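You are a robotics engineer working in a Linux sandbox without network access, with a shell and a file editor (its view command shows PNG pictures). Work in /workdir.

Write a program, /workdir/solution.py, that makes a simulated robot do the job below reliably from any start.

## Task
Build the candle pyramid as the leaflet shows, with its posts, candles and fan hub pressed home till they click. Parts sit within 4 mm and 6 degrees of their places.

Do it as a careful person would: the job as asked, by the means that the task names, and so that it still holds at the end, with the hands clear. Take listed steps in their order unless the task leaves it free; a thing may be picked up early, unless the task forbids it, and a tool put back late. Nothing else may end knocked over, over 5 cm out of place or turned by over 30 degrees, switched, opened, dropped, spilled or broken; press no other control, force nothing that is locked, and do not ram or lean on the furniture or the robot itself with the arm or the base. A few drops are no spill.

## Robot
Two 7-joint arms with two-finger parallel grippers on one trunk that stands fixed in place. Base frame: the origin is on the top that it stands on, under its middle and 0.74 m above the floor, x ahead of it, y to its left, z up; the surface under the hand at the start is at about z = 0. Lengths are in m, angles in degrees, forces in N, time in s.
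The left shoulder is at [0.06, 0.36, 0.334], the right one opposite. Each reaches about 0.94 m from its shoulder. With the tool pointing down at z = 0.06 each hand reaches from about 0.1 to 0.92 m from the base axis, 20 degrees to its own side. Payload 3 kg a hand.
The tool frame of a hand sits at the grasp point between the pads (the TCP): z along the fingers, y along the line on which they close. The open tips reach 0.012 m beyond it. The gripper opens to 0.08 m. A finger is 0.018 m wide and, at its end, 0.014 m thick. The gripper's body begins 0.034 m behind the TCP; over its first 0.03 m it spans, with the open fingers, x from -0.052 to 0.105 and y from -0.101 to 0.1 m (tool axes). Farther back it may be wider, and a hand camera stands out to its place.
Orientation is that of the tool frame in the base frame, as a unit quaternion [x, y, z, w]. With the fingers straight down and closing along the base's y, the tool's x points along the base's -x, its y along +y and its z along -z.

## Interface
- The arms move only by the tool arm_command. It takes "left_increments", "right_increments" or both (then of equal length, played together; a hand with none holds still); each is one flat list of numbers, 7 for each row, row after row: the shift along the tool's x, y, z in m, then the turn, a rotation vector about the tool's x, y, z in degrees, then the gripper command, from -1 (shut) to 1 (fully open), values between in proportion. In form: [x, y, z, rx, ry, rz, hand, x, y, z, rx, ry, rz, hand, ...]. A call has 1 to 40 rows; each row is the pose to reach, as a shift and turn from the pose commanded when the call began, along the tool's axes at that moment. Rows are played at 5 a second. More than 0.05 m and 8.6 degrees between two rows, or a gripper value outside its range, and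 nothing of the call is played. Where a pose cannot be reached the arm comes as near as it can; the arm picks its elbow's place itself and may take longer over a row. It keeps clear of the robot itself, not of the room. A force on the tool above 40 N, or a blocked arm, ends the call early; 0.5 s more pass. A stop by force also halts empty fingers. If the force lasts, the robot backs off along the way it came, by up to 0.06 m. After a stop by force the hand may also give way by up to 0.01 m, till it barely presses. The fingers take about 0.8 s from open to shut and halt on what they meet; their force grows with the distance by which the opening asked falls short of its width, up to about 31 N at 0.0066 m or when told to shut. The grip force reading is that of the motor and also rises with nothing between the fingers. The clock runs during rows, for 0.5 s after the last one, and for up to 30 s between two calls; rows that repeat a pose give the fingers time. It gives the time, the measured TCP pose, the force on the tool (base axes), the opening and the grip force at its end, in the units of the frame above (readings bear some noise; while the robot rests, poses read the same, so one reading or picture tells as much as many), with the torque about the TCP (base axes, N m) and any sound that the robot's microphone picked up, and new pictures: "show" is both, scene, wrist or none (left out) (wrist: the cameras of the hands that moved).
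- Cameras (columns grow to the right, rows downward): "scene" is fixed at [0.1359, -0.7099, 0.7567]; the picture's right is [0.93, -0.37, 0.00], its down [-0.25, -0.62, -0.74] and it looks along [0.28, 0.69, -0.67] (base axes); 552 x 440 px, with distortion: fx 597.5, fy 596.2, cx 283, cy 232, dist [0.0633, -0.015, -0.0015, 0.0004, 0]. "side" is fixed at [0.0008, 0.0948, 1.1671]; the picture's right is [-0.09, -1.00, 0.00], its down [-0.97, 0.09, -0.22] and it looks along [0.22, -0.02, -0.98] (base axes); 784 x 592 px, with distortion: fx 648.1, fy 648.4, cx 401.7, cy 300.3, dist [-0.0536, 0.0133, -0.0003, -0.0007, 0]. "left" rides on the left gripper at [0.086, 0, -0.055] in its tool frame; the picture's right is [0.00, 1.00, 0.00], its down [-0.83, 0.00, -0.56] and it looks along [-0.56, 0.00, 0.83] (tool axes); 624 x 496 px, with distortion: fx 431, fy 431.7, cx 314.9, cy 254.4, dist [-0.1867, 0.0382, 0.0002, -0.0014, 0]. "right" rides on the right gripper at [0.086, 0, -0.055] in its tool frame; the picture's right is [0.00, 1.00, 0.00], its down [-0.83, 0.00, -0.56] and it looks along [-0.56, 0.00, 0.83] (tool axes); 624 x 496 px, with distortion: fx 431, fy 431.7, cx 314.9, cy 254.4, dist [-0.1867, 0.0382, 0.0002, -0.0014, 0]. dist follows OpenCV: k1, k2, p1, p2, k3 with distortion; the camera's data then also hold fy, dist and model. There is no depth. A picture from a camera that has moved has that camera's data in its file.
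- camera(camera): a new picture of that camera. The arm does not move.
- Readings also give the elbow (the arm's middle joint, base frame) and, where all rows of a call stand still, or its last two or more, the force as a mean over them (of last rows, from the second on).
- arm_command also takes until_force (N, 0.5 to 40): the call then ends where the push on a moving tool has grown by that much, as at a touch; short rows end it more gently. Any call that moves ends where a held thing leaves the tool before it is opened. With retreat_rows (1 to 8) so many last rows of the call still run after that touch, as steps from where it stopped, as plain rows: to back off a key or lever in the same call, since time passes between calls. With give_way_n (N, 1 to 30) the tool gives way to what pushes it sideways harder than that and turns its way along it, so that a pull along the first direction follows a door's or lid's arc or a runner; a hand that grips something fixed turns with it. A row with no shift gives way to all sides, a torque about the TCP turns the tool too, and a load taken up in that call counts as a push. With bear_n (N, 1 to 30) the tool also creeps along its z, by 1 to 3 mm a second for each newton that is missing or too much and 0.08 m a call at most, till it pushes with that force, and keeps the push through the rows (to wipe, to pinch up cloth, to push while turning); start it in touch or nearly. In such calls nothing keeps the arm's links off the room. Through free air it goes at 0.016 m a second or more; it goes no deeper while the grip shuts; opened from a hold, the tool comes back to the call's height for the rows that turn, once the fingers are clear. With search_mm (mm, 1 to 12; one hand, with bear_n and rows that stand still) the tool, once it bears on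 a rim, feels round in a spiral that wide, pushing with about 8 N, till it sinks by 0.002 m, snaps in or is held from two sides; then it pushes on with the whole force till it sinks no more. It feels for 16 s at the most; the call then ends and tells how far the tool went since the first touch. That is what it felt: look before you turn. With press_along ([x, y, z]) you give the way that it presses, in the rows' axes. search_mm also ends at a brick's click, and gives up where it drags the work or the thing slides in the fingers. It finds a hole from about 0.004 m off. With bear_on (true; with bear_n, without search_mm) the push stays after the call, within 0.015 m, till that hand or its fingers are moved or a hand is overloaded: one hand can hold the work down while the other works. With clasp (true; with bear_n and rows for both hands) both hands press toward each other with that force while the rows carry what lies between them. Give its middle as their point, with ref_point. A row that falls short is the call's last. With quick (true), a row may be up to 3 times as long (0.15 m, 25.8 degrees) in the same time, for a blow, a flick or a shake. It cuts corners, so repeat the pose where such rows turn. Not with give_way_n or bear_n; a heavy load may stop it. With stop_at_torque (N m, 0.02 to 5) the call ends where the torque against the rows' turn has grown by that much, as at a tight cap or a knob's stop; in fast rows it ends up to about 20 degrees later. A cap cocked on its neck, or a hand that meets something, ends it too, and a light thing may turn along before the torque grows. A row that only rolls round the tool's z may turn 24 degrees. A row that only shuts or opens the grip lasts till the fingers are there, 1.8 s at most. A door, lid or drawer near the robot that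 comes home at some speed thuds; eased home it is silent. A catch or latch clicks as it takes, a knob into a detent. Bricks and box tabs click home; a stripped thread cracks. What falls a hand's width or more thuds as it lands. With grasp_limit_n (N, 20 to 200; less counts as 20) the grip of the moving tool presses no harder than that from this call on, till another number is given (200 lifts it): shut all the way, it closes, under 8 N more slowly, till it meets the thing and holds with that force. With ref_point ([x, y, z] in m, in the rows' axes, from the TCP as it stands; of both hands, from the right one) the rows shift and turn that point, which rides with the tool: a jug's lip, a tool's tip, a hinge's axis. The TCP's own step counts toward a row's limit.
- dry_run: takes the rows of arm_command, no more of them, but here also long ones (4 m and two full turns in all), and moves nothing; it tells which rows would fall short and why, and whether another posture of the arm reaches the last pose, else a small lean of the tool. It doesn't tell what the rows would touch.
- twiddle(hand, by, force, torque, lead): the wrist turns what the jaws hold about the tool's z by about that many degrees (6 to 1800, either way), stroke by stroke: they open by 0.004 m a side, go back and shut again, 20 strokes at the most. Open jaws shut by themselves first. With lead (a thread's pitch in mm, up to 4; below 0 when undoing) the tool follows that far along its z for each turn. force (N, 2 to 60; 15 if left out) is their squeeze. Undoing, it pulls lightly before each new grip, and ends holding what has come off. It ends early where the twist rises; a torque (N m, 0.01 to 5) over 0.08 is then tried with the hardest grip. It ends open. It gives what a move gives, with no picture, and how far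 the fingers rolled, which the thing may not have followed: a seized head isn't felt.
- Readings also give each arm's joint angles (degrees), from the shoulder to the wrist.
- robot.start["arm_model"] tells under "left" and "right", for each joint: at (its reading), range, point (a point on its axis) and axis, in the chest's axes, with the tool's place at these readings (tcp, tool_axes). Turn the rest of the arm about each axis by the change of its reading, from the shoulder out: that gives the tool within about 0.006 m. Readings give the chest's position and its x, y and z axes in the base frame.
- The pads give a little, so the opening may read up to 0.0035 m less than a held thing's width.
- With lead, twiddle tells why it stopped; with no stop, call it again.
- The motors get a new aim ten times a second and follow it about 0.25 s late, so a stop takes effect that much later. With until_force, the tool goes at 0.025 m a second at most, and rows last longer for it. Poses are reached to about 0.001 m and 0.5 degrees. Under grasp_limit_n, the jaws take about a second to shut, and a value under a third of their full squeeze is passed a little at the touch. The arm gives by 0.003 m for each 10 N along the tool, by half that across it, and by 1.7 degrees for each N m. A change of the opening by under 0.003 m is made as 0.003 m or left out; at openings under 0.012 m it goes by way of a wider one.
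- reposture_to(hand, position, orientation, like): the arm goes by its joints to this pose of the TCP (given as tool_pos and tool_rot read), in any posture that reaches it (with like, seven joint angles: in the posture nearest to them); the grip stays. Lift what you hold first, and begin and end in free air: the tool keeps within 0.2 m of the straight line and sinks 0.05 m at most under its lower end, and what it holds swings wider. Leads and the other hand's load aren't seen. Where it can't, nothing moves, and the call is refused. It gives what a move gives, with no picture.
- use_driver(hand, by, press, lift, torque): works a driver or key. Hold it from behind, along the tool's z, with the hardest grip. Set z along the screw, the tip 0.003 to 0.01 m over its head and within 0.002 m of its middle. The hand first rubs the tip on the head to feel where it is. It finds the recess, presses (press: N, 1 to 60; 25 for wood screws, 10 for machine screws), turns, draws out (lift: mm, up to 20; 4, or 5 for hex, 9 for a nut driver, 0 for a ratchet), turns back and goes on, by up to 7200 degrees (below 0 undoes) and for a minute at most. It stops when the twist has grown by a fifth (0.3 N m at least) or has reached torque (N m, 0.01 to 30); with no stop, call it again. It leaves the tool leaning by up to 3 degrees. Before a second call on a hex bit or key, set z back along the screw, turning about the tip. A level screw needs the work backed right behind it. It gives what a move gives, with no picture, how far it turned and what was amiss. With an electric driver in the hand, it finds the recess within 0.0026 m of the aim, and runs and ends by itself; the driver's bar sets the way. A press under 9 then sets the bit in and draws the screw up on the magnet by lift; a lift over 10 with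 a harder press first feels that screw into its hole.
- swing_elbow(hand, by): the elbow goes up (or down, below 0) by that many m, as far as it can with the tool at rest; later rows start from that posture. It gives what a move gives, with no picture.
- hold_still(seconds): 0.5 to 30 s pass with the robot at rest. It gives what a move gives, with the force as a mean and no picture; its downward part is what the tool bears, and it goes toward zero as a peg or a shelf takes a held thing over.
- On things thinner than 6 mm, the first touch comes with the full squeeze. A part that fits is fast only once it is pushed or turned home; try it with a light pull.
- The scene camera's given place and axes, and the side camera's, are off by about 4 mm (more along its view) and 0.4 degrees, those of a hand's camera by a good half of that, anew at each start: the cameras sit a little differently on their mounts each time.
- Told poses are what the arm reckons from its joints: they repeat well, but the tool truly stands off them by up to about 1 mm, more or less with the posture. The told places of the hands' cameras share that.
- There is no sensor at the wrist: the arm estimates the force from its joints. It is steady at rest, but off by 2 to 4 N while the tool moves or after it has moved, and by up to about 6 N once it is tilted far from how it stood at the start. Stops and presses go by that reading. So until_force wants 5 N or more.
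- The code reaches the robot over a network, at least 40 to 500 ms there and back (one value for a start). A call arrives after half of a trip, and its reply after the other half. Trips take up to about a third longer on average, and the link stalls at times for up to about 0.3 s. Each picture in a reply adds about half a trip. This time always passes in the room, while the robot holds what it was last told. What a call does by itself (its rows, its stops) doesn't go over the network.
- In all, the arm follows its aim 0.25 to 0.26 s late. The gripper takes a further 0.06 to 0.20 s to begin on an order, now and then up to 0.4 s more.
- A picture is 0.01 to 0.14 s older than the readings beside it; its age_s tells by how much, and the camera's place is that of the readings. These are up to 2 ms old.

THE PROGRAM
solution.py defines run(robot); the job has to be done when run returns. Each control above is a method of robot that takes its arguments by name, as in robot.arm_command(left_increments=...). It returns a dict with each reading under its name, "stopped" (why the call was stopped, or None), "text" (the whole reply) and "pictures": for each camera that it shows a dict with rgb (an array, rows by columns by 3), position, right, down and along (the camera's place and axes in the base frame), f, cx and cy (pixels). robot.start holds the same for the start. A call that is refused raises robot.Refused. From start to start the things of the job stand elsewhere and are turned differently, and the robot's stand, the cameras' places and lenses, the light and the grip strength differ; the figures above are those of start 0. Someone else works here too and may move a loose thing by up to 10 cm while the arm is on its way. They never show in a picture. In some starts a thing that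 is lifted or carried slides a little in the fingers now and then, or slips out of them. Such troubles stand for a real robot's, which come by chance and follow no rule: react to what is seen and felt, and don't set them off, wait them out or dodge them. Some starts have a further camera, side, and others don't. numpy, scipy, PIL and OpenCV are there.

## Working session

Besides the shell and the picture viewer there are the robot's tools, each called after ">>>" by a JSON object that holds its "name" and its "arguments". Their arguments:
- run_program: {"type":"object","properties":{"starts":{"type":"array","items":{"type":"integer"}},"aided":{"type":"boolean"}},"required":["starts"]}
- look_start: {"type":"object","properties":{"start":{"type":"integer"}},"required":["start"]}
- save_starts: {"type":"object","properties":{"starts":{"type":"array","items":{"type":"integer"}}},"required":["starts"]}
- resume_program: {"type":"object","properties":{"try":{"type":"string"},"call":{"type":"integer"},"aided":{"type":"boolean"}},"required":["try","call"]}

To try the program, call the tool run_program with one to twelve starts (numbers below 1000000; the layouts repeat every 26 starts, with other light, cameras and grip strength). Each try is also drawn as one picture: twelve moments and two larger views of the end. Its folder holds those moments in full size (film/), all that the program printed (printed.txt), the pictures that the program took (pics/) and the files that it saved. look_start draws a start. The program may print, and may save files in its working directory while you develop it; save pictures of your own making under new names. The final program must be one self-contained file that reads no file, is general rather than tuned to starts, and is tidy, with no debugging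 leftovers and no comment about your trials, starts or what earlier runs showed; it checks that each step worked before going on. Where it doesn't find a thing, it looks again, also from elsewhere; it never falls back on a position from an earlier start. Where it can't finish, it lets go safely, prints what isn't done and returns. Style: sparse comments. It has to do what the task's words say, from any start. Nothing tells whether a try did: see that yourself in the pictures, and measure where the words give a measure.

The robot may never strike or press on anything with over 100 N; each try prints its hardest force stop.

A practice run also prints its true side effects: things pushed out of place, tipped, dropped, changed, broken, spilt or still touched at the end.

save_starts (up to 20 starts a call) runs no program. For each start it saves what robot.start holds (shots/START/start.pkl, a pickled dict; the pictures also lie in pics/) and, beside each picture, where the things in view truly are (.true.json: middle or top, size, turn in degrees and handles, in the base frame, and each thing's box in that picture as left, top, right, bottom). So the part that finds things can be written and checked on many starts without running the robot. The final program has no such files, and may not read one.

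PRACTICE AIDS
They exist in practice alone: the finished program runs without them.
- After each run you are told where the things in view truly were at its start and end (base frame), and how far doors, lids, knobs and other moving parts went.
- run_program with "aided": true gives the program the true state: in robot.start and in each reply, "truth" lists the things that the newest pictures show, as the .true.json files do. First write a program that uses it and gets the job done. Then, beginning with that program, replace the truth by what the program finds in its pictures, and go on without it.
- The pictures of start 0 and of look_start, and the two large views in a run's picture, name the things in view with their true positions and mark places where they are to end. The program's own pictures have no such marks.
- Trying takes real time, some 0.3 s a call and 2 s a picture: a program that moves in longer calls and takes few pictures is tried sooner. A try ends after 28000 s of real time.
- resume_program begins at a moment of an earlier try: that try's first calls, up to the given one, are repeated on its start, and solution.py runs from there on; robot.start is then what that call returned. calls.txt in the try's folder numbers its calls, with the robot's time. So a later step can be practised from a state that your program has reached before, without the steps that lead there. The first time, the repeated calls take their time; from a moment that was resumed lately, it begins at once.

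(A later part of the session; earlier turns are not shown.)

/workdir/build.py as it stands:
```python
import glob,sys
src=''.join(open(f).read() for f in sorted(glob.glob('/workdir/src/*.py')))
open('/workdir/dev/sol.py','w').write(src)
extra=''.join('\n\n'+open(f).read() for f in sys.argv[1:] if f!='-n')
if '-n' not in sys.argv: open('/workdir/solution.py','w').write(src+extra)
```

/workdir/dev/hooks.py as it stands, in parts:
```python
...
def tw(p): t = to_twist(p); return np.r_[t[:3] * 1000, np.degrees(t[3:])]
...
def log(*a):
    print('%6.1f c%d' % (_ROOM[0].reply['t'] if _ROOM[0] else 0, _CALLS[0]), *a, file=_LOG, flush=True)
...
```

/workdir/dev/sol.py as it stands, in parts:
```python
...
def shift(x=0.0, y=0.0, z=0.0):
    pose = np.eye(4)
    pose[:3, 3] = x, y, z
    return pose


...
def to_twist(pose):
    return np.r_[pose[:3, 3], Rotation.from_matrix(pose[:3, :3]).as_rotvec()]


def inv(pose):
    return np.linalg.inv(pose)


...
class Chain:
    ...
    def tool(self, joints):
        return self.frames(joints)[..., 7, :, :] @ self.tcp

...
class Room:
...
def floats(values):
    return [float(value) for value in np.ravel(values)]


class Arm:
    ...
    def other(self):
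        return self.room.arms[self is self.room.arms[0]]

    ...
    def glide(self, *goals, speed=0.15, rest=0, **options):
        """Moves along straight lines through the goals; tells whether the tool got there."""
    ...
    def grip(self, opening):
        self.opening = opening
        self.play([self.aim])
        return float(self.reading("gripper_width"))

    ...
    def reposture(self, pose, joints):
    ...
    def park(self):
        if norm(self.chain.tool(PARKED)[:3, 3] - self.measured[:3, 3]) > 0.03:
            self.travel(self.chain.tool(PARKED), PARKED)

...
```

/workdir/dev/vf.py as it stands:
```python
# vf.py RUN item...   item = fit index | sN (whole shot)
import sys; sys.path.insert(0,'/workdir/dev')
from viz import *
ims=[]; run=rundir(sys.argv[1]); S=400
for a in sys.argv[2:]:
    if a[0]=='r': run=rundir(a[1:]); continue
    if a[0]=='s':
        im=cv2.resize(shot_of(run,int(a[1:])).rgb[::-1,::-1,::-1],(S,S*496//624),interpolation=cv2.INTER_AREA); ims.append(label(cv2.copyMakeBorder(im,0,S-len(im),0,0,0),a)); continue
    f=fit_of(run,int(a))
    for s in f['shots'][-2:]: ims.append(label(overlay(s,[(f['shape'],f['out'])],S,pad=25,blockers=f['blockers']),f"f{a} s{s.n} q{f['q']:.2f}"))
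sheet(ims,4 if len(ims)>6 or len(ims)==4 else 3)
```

```bash
cd /workdir; cat > dev/lg.sh <<'EOF'
#!/bin/bash
# lg.sh RUN [from_t] [to_t]
d=$(ls -d /workdir/runs/*_start$1 /workdir/runs/$1 2>/dev/null | tail -1)
awk -v a=${2:-0} -v b=${3:-99999} '$1>=a && $1<=b' $d/log.txt | sed -E 's/ +/ /g; s/\[ /[/g; s/ \]/]/g; s/arm_command stopped in //; s/\((left|right) hand\): the force on the tool changed by as.* heard/FORCE/; s/-?0\.( |\])/0\1/g' | cut -c1-170
EOF
chmod +x dev/lg.sh; dev/lg.sh 27 36 | grep -v snap | head -120
```

```text
 40.1 c24 calibrate q0.74 [73. 75. 71. 76.] [396. 53. -0.3] [29. 0 0] lens [-2.54, -2.26, 1.27, -0.08, 0.13, -0.02]
 61.8 c31 calibrate q0.74 [75. 72. 76. 73.] [397. 54.6 0.1] [28.9 0 0] lens [0.77, -1.62, -2.36, -0.02, 0.11, -0.07]
 100.2 c39 calibrate q0.69 [72. 74. 74. 70 67. 68. 67. 69.] [396.7 54.4 -0.6] [28.9 0 0] lens [0.35, -3.27, -1.98, -0.18, 0.14, -0.11]
 124.8 c50 calibrate q0.69 [70 76. 71. 74. 65. 68. 69. 65.] [395.8 53.2 -0.6] [28.9 0 0] lens [-2.08, -3.02, 1.28, -0.18, 0.08, -0.04]
 124.8 c50 survey 12 missing []
 139.3 c56 f0 inspect turntable [20, 21] q0.66 d [1.1 0.5 -1.4 -1. 0.2 0.4] -> [213.9 186.7 0.7] [76.3 0.1 0.1]
 139.3 c56 take TAKE turntable right cost 0.2 grasp [0 0 186.] [-150 0 -180] open 18
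 151.6 c61 f1 still_there turntable [22] q0.71 d [-0.7 1. -1.3 0.1 -0.3 -0.3] -> [212.7 186.3 -0.6] [76.1 -0.2 0.1]
 158.7 c65 f2 hold turntable [23] q0.62 d [0.7 0.3 -0.9 0 0 -0.2] -> pad [-0.8 0 3.9] pitch 0.0 roll -0.0 w 5.9
 158.7 c65 put PUT turntable cost 0.1 [395.8 53.2 3.4] [28.9 0 0]
 164.6 c67 f3 hold turntable [24] q0.64 d [-0.1 0.1 -0.1 0 0.1 -0.2] -> pad [-1.1 0.1 3.9] pitch 0.1 roll -0.0 w 5.9
 164.6 c67 f4 check_seat base [24] q0.78 d [1. 0.4 0.9 0 0 0] -> [396.4 54. 0.4] [28.9 0 0]
 178.6 c71 f5 hold turntable [25] q0.65 d [-0.1 0 0 0 0 -0.1] -> pad [-1.1 0.1 3.9] pitch 0.1 roll -0.0 w 5.9
 178.6 c71 f6 check_seat base [25] q0.76 d [-0.5 0.2 -0.9 0 0.1 0] -> [395.9 53.9 -0.5] [29. 0 0]
 185.1 c72 off [0.7 -0.2 -1.2 -0.1 -0.1 -0.2] F [1.2 0.3 1.8] w 5.9
 188.7 c75 f7 check_seat base [26] q0.78 d [-0.1 0 0.3 0 0 0] -> [395.8 53.8 -0.2] [29. 0.1 -0.1]
 188.7 c75 f8 check_seat turntable [26] q0.68 d [0 0 0 0.2 -0.4 -0.2] -> [395.8 53.8 3.7] [28.8 -0.3 0.2]
 188.7 c75 f9 put turntable [26] q0.69 d [0 0 -1. -0.1 0.2 -0.1] -> [395.8 53.8 2.7] [28.7 -0.1 0.1]
 188.7 c75 take TAKE post right cost 0.5 grasp [0 0 134.] [-90 0 180] open 27
 193.9 c78 f10 still_there rack [27] q0.48 d [0.9 -0.5 -0.6 0.3 0 -0.1] -> [378. 304.3 -0.7] [-92.9 0 0.2]
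 193.9 c78 f11 still_there post [27] q0.38 d [-0.1 -0.1 0 0.2 -0.1 0] -> [375.3 254.5 9.3] [-92.9 0 0.4]
 209.3 c83 f12 hold post [28] q0.49 d [0.1 -0.5 1.9 0.4 0 0] -> pad [1.4 0 1.1] pitch -0.4 roll -0.0 w 14.0
 209.3 c83 put PUT post cost 0.3 [364.9 2.4 9.8] [119. 0.1 0.1]
 217.8 c85 f13 hold post [29] q0.56 d [-0.1 -0.1 0.3 0.2 0 0] -> pad [2. -0.1 0.8] pitch -0.6 roll -0.0 w 14.0
 217.8 c85 f14 check_seat base [29] q0.80 d [-1.2 -0.8 0.8 0 0 0] -> [395.1 52.5 0.5] [29. 0.1 -0.1]
 217.8 c85 f15 check_seat turntable [29] q0.72 d [0 0 0 -0.1 0.1 -0.3] -> [395.1 52.5 3.5] [28.4 0 0]
 230.2 c89 f16 hold post [30] q0.55 d [0 -0.2 0 -0.1 0 0] -> pad [2. -0.1 0.7] pitch -0.5 roll 0.0 w 14.0
 230.2 c89 f17 check_seat base [30] q0.83 d [0.5 0.3 -1.4 -0.1 -0.1 0] -> [395.4 53. -0.9] [28.9 0 -0.2]
 230.2 c89 f18 check_seat turntable [30] q0.61 d [-0.2 -0.1 0 0.4 0.5 -0.4] -> [395.2 52.9 2.1] [28. 0.4 0.3]
 230.2 c90 ! row 12 FORCE None F [-0.3, 1.6, 0.8] z 0.1442
 235.5 c90 off [1. -0.6 3.3 0 -0.3 0.2] F [-0.3 1.6 0.8] w 14.0
 237.8 c91 off [0 -1.9 1.6 -0.1 0 -0.5] F [2.4 2. 1.6] w 14.0
 242.3 c95 f19 check_seat base [31] q0.64 d [-3. -2.2 0.2 0 0.2 -1.8] -> [393.9 49.6 -0.7] [27.2 0.2 -0.2]
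 242.3 c95 f20 check_seat turntable [31] q0.64 d [0 0 0 -0.3 -0.6 0.6] -> [393.7 49.5 2.3] [26.8 0 0]
 242.3 c95 f21 put post [31] q0.46 d [0.1 -0.5 1.1 0.4 -0.1 0.6] -> [361.8 -0.5 10.7] [117.8 0.1 0.6]
 242.3 c95 take TAKE post right cost 0.4 grasp [0 0 134.] [-120 0 -180] open 27
 252.6 c99 f22 still_there rack [32] q0.47 d [-0.2 0 0.8 -0.3 0.1 0.3] -> [378. 304.5 0.1] [-92.6 0.1 0]
 252.6 c99 f23 still_there post [32] q0.38 d [0 -0.1 0 0.6 -0.4 -0.2] -> [377.9 304.5 10.1] [-92.8 -0.3 0.6]
 268.0 c104 f24 hold post [33] q0.49 d [-0.1 -0.4 0.8 0.3 -0.2 -0.1] -> pad [1.2 -0.1 2.2] pitch -0.3 roll -0.0 w 14.0
 268.0 c104 put PUT post cost 0.2 [453.8 46.7 9.2] [-92.8 -0.3 -0.1]
 272.0 c106 f25 hold post [34] q0.56 d [-0.1 -0.1 0.2 0.1 -0.1 -0.1] -> pad [1.6 -0.1 1.9] pitch -0.5 roll -0.0 w 14.0
 272.0 c106 f26 check_seat base [34] q0.69 d [1.7 -0.4 1.2 -0.1 -0.2 -0.1] -> [395.6 50 0.5] [27.1 0 -0.3]
 272.0 c106 f27 check_seat turntable [34] q0.69 d [0 0 0 0.4 0.1 -0.5] -> [395.4 49.9 3.5] [26.2 -0.1 0.3]
 284.8 c110 f28 hold post [35] q0.53 d [-0.1 -0.2 0 -0.1 0 -0.1] -> pad [1.6 -0.1 2.] pitch -0.4 roll -0.0 w 14.0
 284.8 c110 f29 check_seat base [35] q0.72 d [-0.4 0.2 -1.4 0 -0.1 -0.1] -> [395.1 50.1 -0.9] [27. -0.1 -0.3]
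 284.8 c110 f30 check_seat turntable [35] q0.58 d [-0.1 -0.2 0 -0.5 0.2 0.4] -> [394.9 49.7 2.1] [26.5 0 -0.2]
 284.8 c111 ! row 12 FORCE None F [-0.4, 0.3, 1.8] z 0.1451
 290.0 c111 off [-0.9 0.2 2.8 0.1 -0.2 0.2] F [-0.4 0.3 1.8] w 14.0
 292.3 c112 off [-1. 0.2 1.5 0.4 0 0] F [-1.9 1.1 2.7] w 14.0
 297.3 c116 f31 check_seat base [36] q0.58 d [1.3 -0.8 -0.1 -0.1 -0.1 -0.7] -> [396.6 49.9 -1.] [26.3 -0.3 -0.4]
 297.3 c116 f32 check_seat turntable [36] q0.64 d [0 0 0 0.3 0.1 0] -> [396.4 49.6 2.] [25.8 -0.1 0]
 297.3 c116 f33 put post [36] q0.47 d [-0.1 -0.4 1.1 0.2 -0.1 -0.6] -> [456. 46.2 10.6] [-94.4 -0.3 0.7]
 297.3 c116 take TAKE post right cost 1.0 grasp [0 0 134.] [30 0 180] open 27
 303.8 c119 f34 still_there rack [37] q0.55 d [-0.6 -1.2 -0.4 0.1 0 -0.1] -> [376.8 305.2 -0.3] [-92.8 0.1 0.1]
 303.8 c119 f35 still_there post [37] q0.41 d [0.1 0 0 -0.3 0.5 0] -> [379.3 355. 9.8] [-92.8 0.6 -0.3]
 318.6 c124 f36 hold post [38] q0.46 d [0.9 1.4 0.6 0.2 0.2 -0.1] -> pad [1.7 0 2.4] pitch -0.1 roll -0.3 w 14.0
 318.6 c124 put PUT post cost 0.4 [370 103.8 8.6] [-63.7 -0.4 0.3]
 323.1 c126 f37 hold post [39] q0.50 d [0.1 -0.1 0.3 -0.2 0.1 -0.1] -> pad [2.1 0 2.1] pitch -0.3 roll -0.3 w 14.0
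 323.1 c126 f38 check_seat base [39] q0.68 d [-0.8 1.2 1.3 0.2 0.1 0.2] -> [395.3 50.7 0.3] [26.5 -0.2 -0.3]
 323.1 c126 f39 check_seat turntable [39] q0.69 d [0 0 0 -0.1 0 0.6] -> [395.1 50.4 3.2] [26.6 0 0]
 335.6 c130 f40 hold post [40] q0.48 d [0.2 0.1 0.1 0 0 -0.1] -> pad [2.3 0 2.] pitch -0.3 roll -0.2 w 14.0
 335.6 c130 f41 check_seat base [40] q0.74 d [-0.2 -0.2 -0.9 0.1 0 0] -> [395.2 50.4 -0.7] [26.4 -0.2 -0.2]
 335.6 c130 f42 check_seat turntable [40] q0.56 d [-0.1 0 0 0 0.5 -1.] -> [394.9 50.1 2.3] [25.6 0.5 0.1]
 335.6 c131 ! row 12 FORCE None F [0.5, 0.9, 2.4] z 0.1452
 340.9 c131 off [-0.3 1.1 3.1 0 -0.1 0] F [0.5 0.9 2.4] w 14.0
 343.3 c132 off [-0.6 0.3 0.3 0.2 0.2 0.2] F [1.9 -0.2 -0.6] w 14.0
 347.7 c136 f43 check_seat base [41] q0.56 d [-1. 2.7 0 0.1 0.1 1.4] -> [393.1 52.4 -0.7] [27.8 -0.1 -0.1]
 347.7 c136 f44 check_seat turntable [41] q0.60 d [0 0 0 -0.1 -0.6 0.5] -> [392.8 52.1 2.3] [27.4 0.1 0.1]
 347.7 c136 f45 put post [41] q0.41 d [0.5 0.2 0.8 -0.2 0.5 -0.5] -> [365.5 105.2 10.1] [-62.7 0.4 -0.1]
 360.0 c143 f46 inspect bridge [42, 43] q0.73 d [0 0.7 0 0.1 -0.1 0] -> [427.2 530.3 -0.3] [53.5 -0.2 0.1]
 360.0 c143 take TAKE bridge left cost 1.3 grasp [0 0 22.5] [165. 0 180] open 45
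 365.5 c146 f47 still_there bridge [44] q0.73 d [0.4 -0.5 -1.1 -0.1 0.2 0] -> [427.9 530.3 -1.5] [53.5 0 -0.1]
 373.1 c150 f48 hold bridge [45] q0.53 d [-0.5 0.3 -0.5 0.7 0.5 0.1] -> pad [0.3 -0.1 3.5] pitch 0.7 roll 0.5 w 32.4
 373.1 c150 put PUT bridge cost 1.1 [392.8 52.6 146.3] [-92.2 0 0.1]
 378.6 c152 f49 hold bridge [46] q0.51 d [-0.1 0 0 0 0 0] -> pad [0.4 0 3.5] pitch 0.7 roll 0.5 w 32.4
 378.6 c152 f50 check_seat base [46] q0.60 d [2. 0.4 1.3 -0.1 0 -0.1] -> [394.7 53.7 0.7] [27.7 0 -0.2]
 378.6 c152 f51 check_seat turntable [46] q0.66 d [0 -0.1 0 0.9 -0.8 0.4] -> [394.5 53.4 3.6] [27.7 -0.7 0.9]
 384.8 c155 f52 hold bridge [47] q0.51 d [0 0 0 0 0 0] -> pad [0.4 0 3.5] pitch 0.7 roll 0.5 w 32.4
 384.8 c155 f53 check_seat base [47] q0.60 d [-0.1 0.1 -0.3 -0.1 0 0] -> [394.6 53.8 0.4] [27.8 0 -0.3]
 384.8 c155 f54 check_seat turntable [47] q0.66 d [0 -0.1 0 0.1 -0.1 -0.2] -> [394.3 53.4 3.3] [27.6 -0.8 1.]
 395.0 c156 off [1.3 -0.1 -0.2 -0.1 0 0.1] F [0.3 -4.4 3.4] w 32.4
 398.6 c159 f55 check_seat base [48] q0.53 d [0.3 -0.2 -0.3 0.1 0 0] -> [394.9 53.7 0.1] [27.7 0 -0.2]
 398.6 c159 f56 check_seat turntable [48] q0.69 d [0 0 0 -0.1 -0.1 0.1] -> [394.6 53.3 3.] [27.6 -0.9 1.]
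 398.6 c159 f57 put bridge [48] q0.57 d [0.8 0 -1.2 -0.1 0.3 -0.1] -> [394.6 53.2 145.8] [-92.3 0.2 0]
 398.6 c159 take TAKE candle right cost 1.1 grasp [0 0 61.] [0 0 180] open 26
 412.3 c164 f58 still_there rack [49] q0.68 d [1.1 0 0.2 -0.3 -0.1 0.1] -> [376.8 304.1 -0.1] [-92.6 0 -0.2]
 412.3 c164 f59 still_there candle [49] q0.73 d [-0.2 0.2 0 0.2 -0.8 -0.1] -> [324.8 256.6 10.2] [-92.7 -0.8 0]
 424.7 c169 f60 hold candle [50] q0.81 d [-0.9 0.5 -1.3 0.5 0.4 0] -> pad [-0.5 0 4.3] pitch -0.4 roll -0.5 w 13.3
 424.7 c169 put PUT candle cost 1.0 [438.7 123.1 10] [57.7 0.1 -0.1]
 431.0 c171 f61 hold candle [51] q0.77 d [0 -0.1 -0.1 -0.1 -0.1 0] -> pad [-0.7 0 4.4] pitch -0.3 roll -0.4 w 13.3
 431.0 c171 f62 check_seat base [51] q0.59 d [-1. -0.7 0.9 -0.1 0.1 0.1] -> [394.4 52.7 1.] [27.8 0 -0.3]
 431.0 c171 f63 check_seat turntable [51] q0.68 d [0 0 0 0.1 -0.8 -0.1] -> [394. 52.2 3.9] [27.7 -1.6 0.9]
 443.3 c175 f64 hold candle [52] q0.78 d [0.7 -0.1 0.8 -0.2 -1. 0] -> pad [-0.9 0 3.6] pitch 0.7 roll -0.2 w 13.3
 443.3 c175 f65 check_seat base [52] q0.40 d [-0.5 -1.1 -0.8 0 -0.1 0.4] -> [394.4 51.5 0.2] [28.2 -0.1 -0.3]
 443.3 c175 f66 check_seat turntable [52] q0.57 d [0 0 0 0 -1.2 -0.2] -> [394.1 51. 3.1] [27.9 -3. 0.9]
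 447.6 c176 off [1.3 -0.3 0.9 -0.1 -0.4 -0.1] F [-1.4 -1.2 6.] w 13.3
 449.5 c177 off [1.3 -0.5 -0.2 0 -0.6 -0.3] F [0.5 -1.6 1.7] w 13.3
 454.0 c181 f67 check_seat base [53] q0.51 d [0.7 1.1 -0.5 0.2 0 -0.5] -> [394.5 52.8 -0.4] [27.8 -0.1 -0.2]
 454.0 c181 f68 check_seat turntable [53] q0.54 d [-0.1 0 0 1. -0.4 0.5] -> [394.1 52.3 2.6] [27.9 -3.4 2.]
 454.0 c181 f69 put candle [53] q0.73 d [-0.3 0 0.7 0.1 -1.1 -0.3] -> [438. 121.9 10.3] [57.5 -1.1 -0.1]
 454.0 c181 take TAKE candle right cost 1.2 grasp [0 0 61.] [0 0 180] open 26
 456.3 c183 REFUSED reposture_to it found no way there; nothing moved [63.7 40.8 5.7 84.3 -4.2 55.3 -17.]
 458.1 c185 REFUSED reposture_to it found no way there; nothing moved [64. 43.3 5.2 84.6 -4.2 52.4 -17.]
 460.0 c187 REFUSED reposture_to it found no way there; nothing moved [64. 43.3 5.2 84.6 -4.2 52.4 -17.]
 462.8 c189 REFUSED reposture_to it found no way there; nothing moved [64. 43.3 5.2 84.6 -4.2 52.4 -17.]
 462.8 c189 SETBACK the right arm found no way to [0.3 0.3 0.1]
 462.8 c189 take TAKE candle right cost 1.2 grasp [0 0 61.] [0 0 180] open 26
 464.4 c191 REFUSED reposture_to it found no way there; nothing moved [67.5 53.5 2.9 66. -2.4 60.5 -17.]
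 464.4 c192 REFUSED reposture_to it found no way there; nothing moved [67.4 51.2 3. 65.6 -2.4 63.3 -17.]
 467.2 c194 REFUSED reposture_to it found no way there; nothing moved [67.5 53.5 2.9 66. -2.4 60.5 -17.]
 469.8 c196 REFUSED reposture_to it found no way there; nothing moved [67.4 51.2 3. 65.6 -2.4 63.3 -17.]
 469.8 c196 SETBACK the right arm found no way to [0.3 0.4 0.1]
 469.8 c196 take TAKE candle right cost 1.2 grasp [0 0 61.] [30 0 180] open 26
 471.4 c198 REFUSED reposture_to it found no way there; nothing moved [67.3 43.2 0.9 84.6 -0.5 52.3 -49.]
 471.4 c199 REFUSED reposture_to it found no way there; nothing moved [67.3 40.6 1. 84.3 -0.5 55.2 -49.]
 476.9 c201 REFUSED reposture_to it found no way there; nothing moved [67.3 43.2 0.9 84.6 -0.5 52.3 -49.]
 479.4 c203 REFUSED reposture_to it found no way there; nothing moved [67.3 43.2 0.9 84.6 -0.5 52.3 -49.]
 479.4 c203 SETBACK the right arm found no way to [0.3 0.3 0.1]
 479.4 c203 END cpu 74 ['t', 'b', 'c', 'p', 'p', 'p']
```

View /workdir/runs/013_start27/film.png

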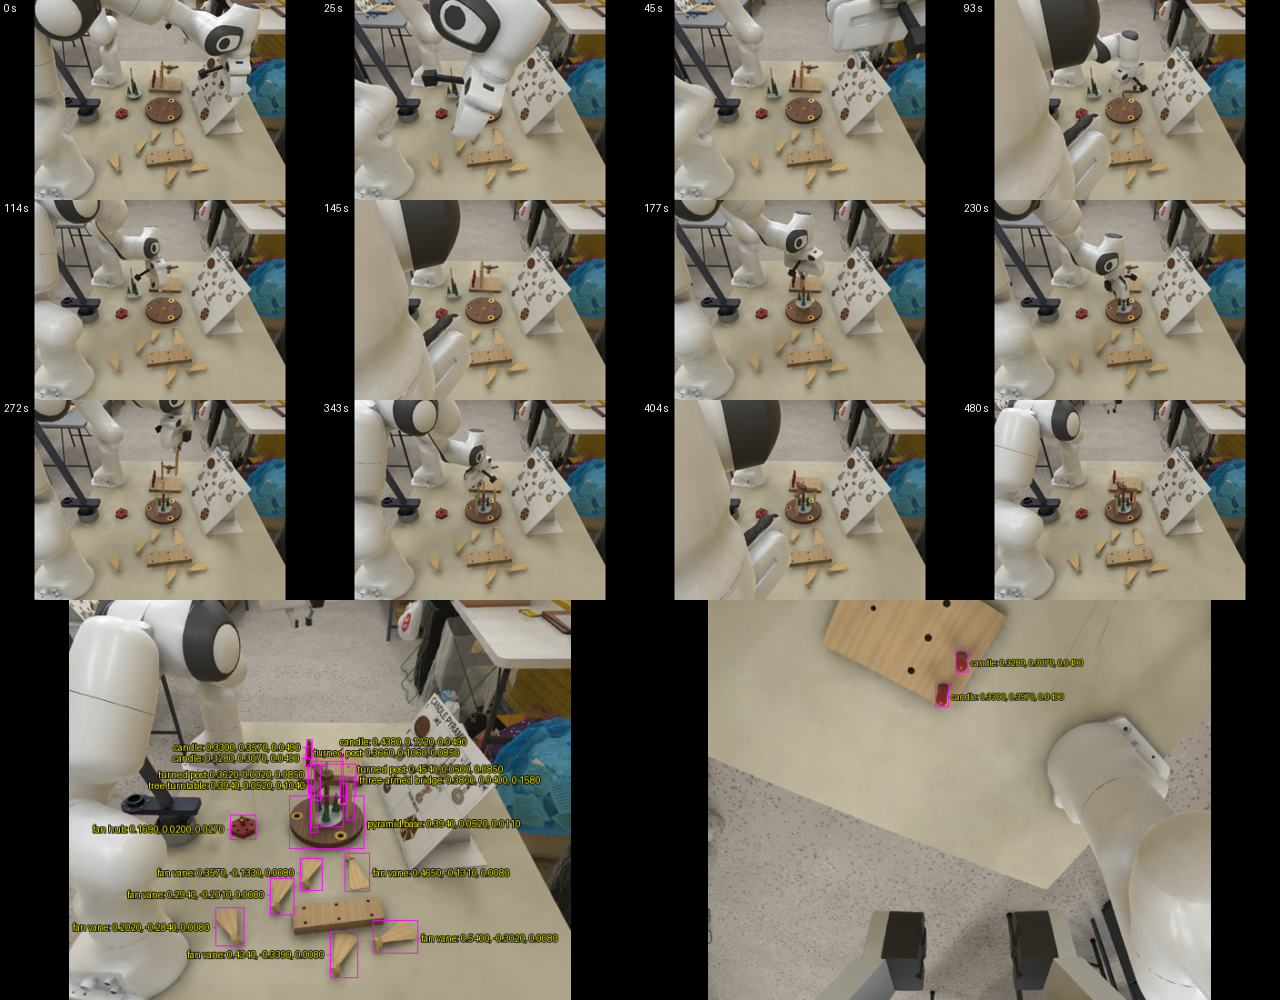

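```bash
cd /workdir && dev/lg.sh 27 36 | grep -E "!|snap (49|53|27|32|37)"; dev/lg.sh 8 30 | grep -E "calib"; dev/lg.sh 8 310 380 | grep -v " snap [0-9]"
```

```text
 193.9 c78 snap 27 r res [1. -0.1 0.7 0.2 -0.2 -0.2] q [67 33 -5 91 3 56 64]
 230.2 c90 ! row 12 FORCE None F [-0.3, 1.6, 0.8] z 0.1442
 235.5 c91 ! row 8 FORCE snap F [2.4, 2.0, 1.6] z 0.1425
 252.6 c99 snap 32 r res [0.6 -0.5 0.5 0.2 0 -0.1] q [70 42 -7 76 5 62 95]
 284.8 c111 ! row 12 FORCE None F [-0.4, 0.3, 1.8] z 0.1451
 290.0 c112 ! row 8 FORCE snap F [-1.9, 1.1, 2.7] z 0.1438
 303.8 c119 snap 37 r res [-0.6 0.7 0.7 -0.2 0.1 -0.1] q [61 55 9 53 -8 72 -49]
 335.6 c131 ! row 12 FORCE None F [0.5, 0.9, 2.4] z 0.1452
 340.9 c132 ! row 8 FORCE snap F [1.9, -0.2, -0.6] z 0.1424
 412.3 c164 snap 49 r res [0.1 0.3 -0.3 0.2 0.1 0] q [60 36 8 98 -7 46 -16]
 447.6 c177 ! row 6 FORCE snap F [0.5, -1.6, 1.7] z 0.0715
 454.0 c181 snap 53 r res [-0.9 -0.3 0 0 -0.4 -0.4] q [46 26 6 112 -5 43 -183]
 37.8 c24 calibrate q0.70 [72. 67. 71. 70] [365.2 35.4 -0.3] [-6.3 0 0] lens [0.77, -0.31, -0.45, -0.12, 0.52, -0.1]
 53.0 c30 calibrate q0.71 [70 68. 74. 73.] [364.7 34.3 0] [-6.5 0 0] lens [-0.2, 0.36, -0.35, -0.02, 0.07, 0.09]
 83.2 c38 calibrate q0.67 [70 67. 72. 70 66. 66. 62. 65.] [364.6 34.6 -0.4] [113.5 0 0] lens [-1.43, -0.69, -0.7, -0.13, 0.21, 0.11]
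 106.6 c49 calibrate q0.65 [62. 65. 61. 64. 64. 66. 70 64.] [364.7 36.3 -0.9] [113.6 0 0] lens [0.6, -1.79, -0.54, -0.28, 0.53, -0.06]
 320.5 c129 f40 hold post [40] q0.42 d [-0.2 0 0 0 0.1 0.1] -> pad [2.1 -0.3 3.] pitch -0.4 roll -0.1 w 14.0
 320.5 c129 f41 check_seat base [40] q0.67 d [0.1 0.2 -1.2 -0.1 -0.2 0] -> [362.6 35.3 -0.6] [114.3 -0.1 -0.3]
 320.5 c129 f42 check_seat turntable [40] q0.55 d [0 0.2 0 -0.5 -0.2 0.3] -> [362.7 35.1 2.1] [-96.3 0 -0.4]
 320.5 c130 ! row 12 FORCE None F [0.1, 0.8, -0.1] z 0.1465
 325.5 c130 off [-0.1 0.1 2.8 -0.1 0 0.2] F [0.1 0.8 -0.1] w 14.0
 325.5 c131 ! row 8 FORCE snap F [-1.3, -1.8, 1.3] z 0.1448
 327.8 c131 off [0.9 0.6 1.1 0.2 -0.4 0.2] F [-1.3 -1.8 1.3] w 14.0
 332.0 c135 f43 check_seat base [41] q0.56 d [0.4 -0.4 0.2 -0.1 0 0] -> [362.8 35.8 -0.4] [114.2 -0.1 -0.4]
 332.0 c135 f44 check_seat turntable [41] q0.62 d [0 0.1 0 0.3 0 -0.1] -> [363.1 35.5 2.3] [-96.4 0 0]
 332.0 c135 f45 put post [41] q0.39 d [-0.1 -0.3 1. 0.2 -0.2 0.4] -> [368.5 95.4 10.9] [-35.4 -0.3 0.6]
 342.1 c141 f46 inspect bridge [42, 43] q0.70 d [0.7 0.5 -0.1 0 0.3 -0.2] -> [346. 450 -0.6] [91.8 0.3 0]
 342.1 c141 take TAKE bridge left cost 2.1 grasp [0.2 -0.8 22.4] [105. -15. 180] open 45
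 347.1 c144 f47 still_there bridge [44] q0.70 d [0.6 0 -0.3 0 -0.1 0] -> [346.1 450.6 -0.9] [91.8 0.1 0]
 354.1 c148 f48 hold bridge [45] q0.57 d [0.3 1.2 -1.3 0.9 1.1 0.4] -> pad [0.3 0.9 4.5] pitch -13.8 roll -0.8 w 32.2
 354.1 c148 put PUT bridge cost 0.3 [362. 35.2 146.6] [-5.8 -0.3 0.3]
 359.1 c150 f49 hold bridge [46] q0.50 d [0 -0.1 -0.1 0 0 -0.1] -> pad [0.3 0.8 4.5] pitch -13.8 roll -0.9 w 32.2
 359.1 c150 f50 check_seat base [46] q0.58 d [-1.4 1.4 2.4 0.3 0 -0.1] -> [362.1 34. 2.] [114.2 -0.1 -0.1]
 359.1 c150 f51 check_seat turntable [46] q0.66 d [0.1 0 0 0.1 1.2 -0.6] -> [362.4 33.6 4.7] [-97.1 1.1 -0.2]
 365.5 c153 f52 hold bridge [47] q0.45 d [0 -0.1 0 0 0 0] -> pad [0.2 0.8 4.6] pitch -13.8 roll -0.9 w 32.2
 365.5 c153 f53 check_seat base [47] q0.57 d [0.4 -0.4 -0.5 0.1 0 -0.1] -> [362.3 34.5 1.5] [114.1 -0.1 0]
 365.5 c153 f54 check_seat turntable [47] q0.65 d [0 0 0 0.1 0.1 -0.4] -> [362.5 34.1 4.2] [-97.6 1.2 -0.1]
 365.5 c154 ! row 10 FORCE None F [-1.5, 2.5, -0.6] z 0.2266
 370.7 c154 off [1.9 -5. 54.3 -0.1 -0.3 0.2] F [-1.5 2.5 -0.6] w 32.2
 371.8 c156 f55 hold bridge [48] q0.46 d [0 0 0 -0.1 0 0] -> pad [0.2 0.9 4.6] pitch -13.9 roll -0.9 w 32.2
 371.8 c156 f56 check_seat base [48] q0.59 d [0.1 0.3 0.1 0.1 0 0] -> [362. 34.4 1.6] [114.1 -0.1 0.1]
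 371.8 c156 f57 check_seat turntable [48] q0.68 d [0 0 0 0.1 0 0] -> [362.3 34. 4.3] [-97.5 1.2 -0.1]
 371.8 c157 ! row 8 FORCE None F [-1.1, 1.0, -0.8] z 0.2264
 376.6 c157 off [-0.7 -4. 53.9 0 0.3 -0.4] F [-1.1 1. -0.8] w 32.2
 377.9 c159 f58 hold bridge [49] q0.45 d [0 0 0 0.1 0 0] -> pad [0.1 0.8 4.6] pitch -13.8 roll -0.9 w 32.2
 377.9 c159 f59 check_seat base [49] q0.58 d [-0.2 -0.1 -0.1 0 0 0] -> [362.2 34.2 1.5] [114.1 -0.1 0.1]
 377.9 c159 f60 check_seat turntable [49] q0.68 d [0 0 0 -0.1 0 0] -> [362.5 33.9 4.2] [-97.5 1.1 -0.1]
 377.9 c160 ! row 10 FORCE None F [-2.1, -0.2, -0.9] z 0.2264
```

```bash
cd /workdir && python dev/vf.py 8 51 50 s46 40 r27 51 s46 66 16 17 64 5 0 && cat > dev/e9.py <<'EOF'
def run(robot):
    room=Room(robot); room.floor=0
    for arm in room.arms: arm.glide(shift(z=max(0.42 - arm.aim[2, 3], 0)) @ arm.aim, speed=0.24)
    arm=room.arms[0]; arm.other.park(); arm.grip(.026)
    def go(q):
        q=np.radians(q); P=arm.chain.tool(q); ok=arm.reposture(P,q); print(np.degrees(q).round(),P[:3,3]*1000,ok,np.degrees(arm.joints).round()); return ok
    hi=[64,18,5,84,-4,78,-17]
    for q in ([64,43.3,5.2,84.6,-4.2,52.4,-17],[67.5,53.5,2.9,66,-2.4,60.5,-17],[60,36,8,98,-7,46,-16],[67.3,43.2,.9,84.6,-.5,52.3,-49],[64,35,5,84,-4,61,-17]):
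        go(hi)
        if not go(q):
            P=arm.chain.tool(np.radians(q)); t=to_twist(inv(arm.aim)@P)
            print(robot.dry_run(left_increments=floats(np.r_[t[:3],np.degrees(t[3:]),0]))['text'][:300])
            print('glide',arm.glide(P),np.degrees(arm.joints).round(),tw(inv(P)@arm.measured)); arm.glide(shift(z=.2)@arm.aim)
EOF
python build.py dev/e9.py dev/hooks.py
```

```text
(no output)
```

View /workdir/v/m.png

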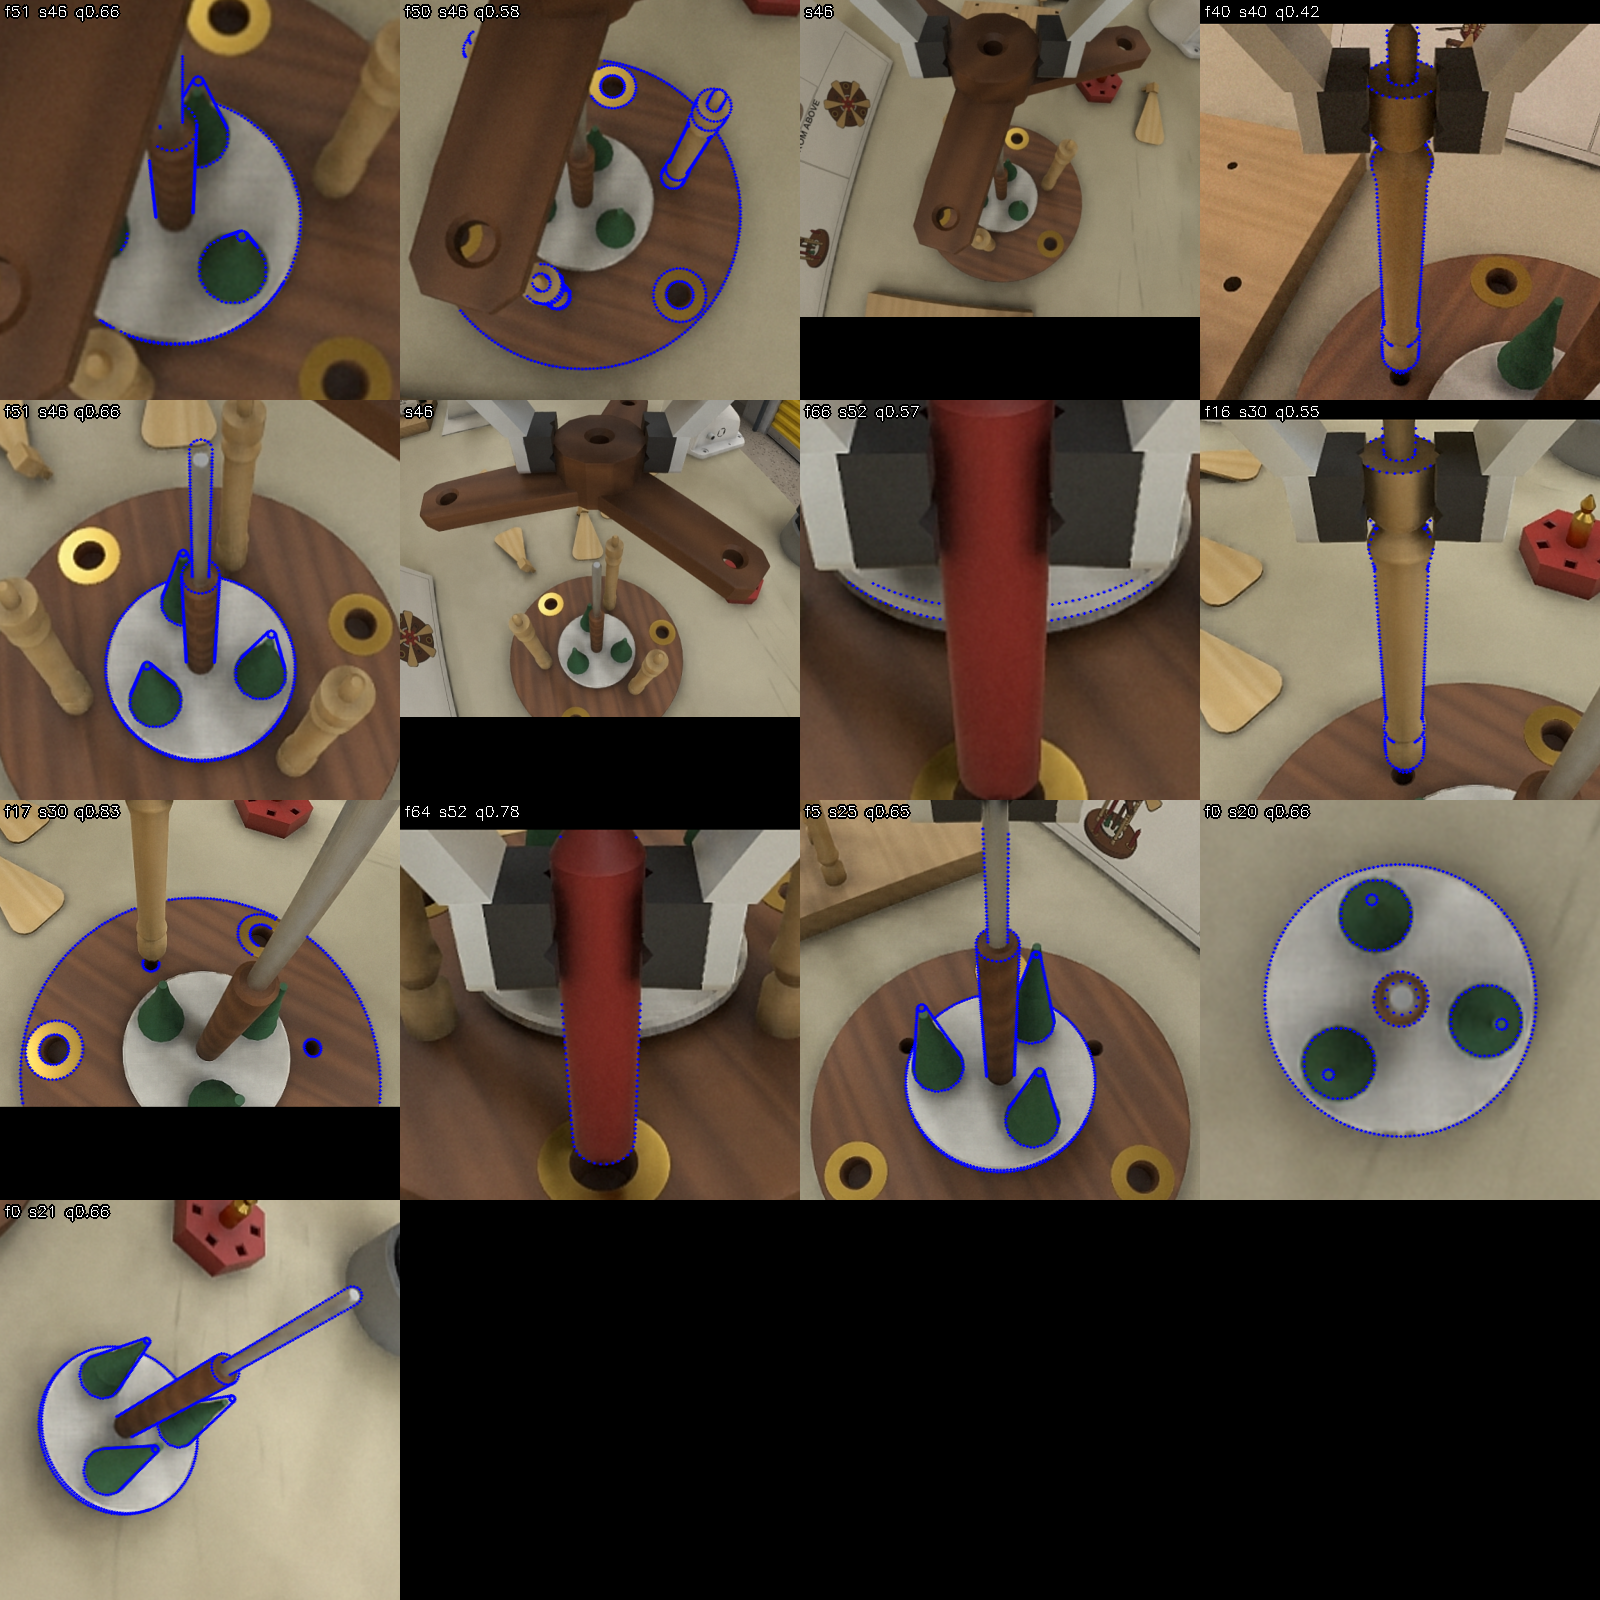

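>>> {"name": "run_program", "arguments": {"starts": [27], "aided": true}}

```text
start 27: the program ran to its end; ended at 38 s after 23 calls; force stops 0; side effects: none; picture: runs/014_start27/film.png
truly, at the start (base frame, m): pyramid base middle [0.396, 0.054, 0.011], turned -91.0 degrees; tree turntable middle [0.214, 0.186, 0.1], turned 76.0 degrees; three-armed bridge middle [0.441, 0.536, 0.011], turned -66.0 degrees; fan vane middle [0.202, -0.284, 0.008], turned 119.0 degrees; fan vane middle [0.357, -0.133, 0.008], turned 79.0 degrees; fan vane middle [0.465, -0.131, 0.008], turned -76.0 degrees; fan vane middle [0.294, -0.201, 0.008], turned 83.0 degrees; fan vane middle [0.434, -0.339, 0.008], turned 73.0 degrees; fan vane middle [0.54, -0.302, 0.008], turned 29.0 degrees; turned post middle [0.38, 0.355, 0.085], turned -93.0 degrees; turned post middle [0.378, 0.305, 0.085], turned -93.0 degrees; turned post middle [0.375, 0.255, 0.085], turned -93.0 degrees; candle middle [0.33, 0.357, 0.049], turned -93.0 degrees; candle middle [0.328, 0.307, 0.049], turned -93.0 degrees; candle middle [0.326, 0.257, 0.049], turned -93.0 degrees; fan hub middle [0.169, 0.02, 0.027], turned 68.0 degrees
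truly, at the end (base frame, m): pyramid base middle [0.396, 0.054, 0.011], turned -91.0 degrees; tree turntable middle [0.214, 0.186, 0.1], turned 76.0 degrees; three-armed bridge middle [0.441, 0.536, 0.011], turned -66.0 degrees; fan vane middle [0.202, -0.284, 0.008], turned 119.0 degrees; fan vane middle [0.357, -0.133, 0.008], turned 79.0 degrees; fan vane middle [0.465, -0.131, 0.008], turned -76.0 degrees; fan vane middle [0.294, -0.201, 0.008], turned 83.0 degrees; fan vane middle [0.434, -0.339, 0.008], turned 73.0 degrees; fan vane middle [0.54, -0.302, 0.008], turned 29.0 degrees; turned post middle [0.38, 0.355, 0.085], turned -93.0 degrees; turned post middle [0.378, 0.305, 0.085], turned -93.0 degrees; turned post middle [0.375, 0.255, 0.085], turned -93.0 degrees; candle middle [0.33, 0.357, 0.049], turned -93.0 degrees; candle middle [0.328, 0.307, 0.049], turned -93.0 degrees; candle middle [0.326, 0.257, 0.049], turned -93.0 degrees; fan hub middle [0.169, 0.02, 0.027], turned 68.0 degrees
[ 64.  18.   5.  84.  -4.  78. -17.] [ 311.6 -247.1  403.9] True [ 65.  18.   4.  84.  -4.  78. -17.]
[ 64.  43.   5.  85.  -4.  52. -17.] [ 327.  -306.6  130.9] False [ 65.  18.   4.  84.  -4.  78. -17.]
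every row is in reach
glide True [ 62.  44.   8.  84.  -7.  53. -15.] [ 0.2 -1.2  0.3 -0.   0.2 -0.1]
[ 64.  18.   5.  84.  -4.  78. -17.] [ 311.6 -247.1  403.9] True [ 65.  18.   4.  84.  -4.  78. -17.]
[ 68.  54.   3.  66.  -2.  60. -17.] [ 329.2 -357.4  132. ] False [ 65.  18.   4.  84.  -4.  78. -17.]
every row is in reach
glide True [ 51.  58.  30.  65. -28.  64.  -6.] [ 0.4  0.7  0.7 -0.1  0.1 -0.3]
[ 64.  18.   5.  84.  -4.  78. -17.] [ 311.6 -247.1  403.9] True [ 65.  18.   4.  84.  -3.  78. -17.]
[ 60.  36.   8.  98.  -7.  46. -16.] [ 323.8 -262.   130.3] True [ 60.  36.   8.  98.  -7.  46. -16.]
[ 64.  18.   5.  84.  -4.  78. -17.] [ 311.6 -247.1  403.9] True [ 65.  18.   4.  85.  -4.  77. -17.]
[ 67.  43.   1.  85.  -0.  52. -49.] [ 328.2 -306.3  130.8] False [ 65.  18.   4.  85.  -4.  77. -17.]
every row is in reach
glide True [ 61.  44.   9.  84.  -7.  53. -45.] [-0.2  0.5  0.2  0.1  0.2 -0. ]
[ 64.  18.   5.  84.  -4.  78. -17.] [ 311.6 -247.1  403.9] True [ 64.  18.   5.  84.  -4.  78. -17.]
[ 64.  35.   5.  84.  -4.  61. -17.] [ 329.8 -300.2  225.9] True [ 63.  35.   6.  84.  -5.  61. -17.]
```

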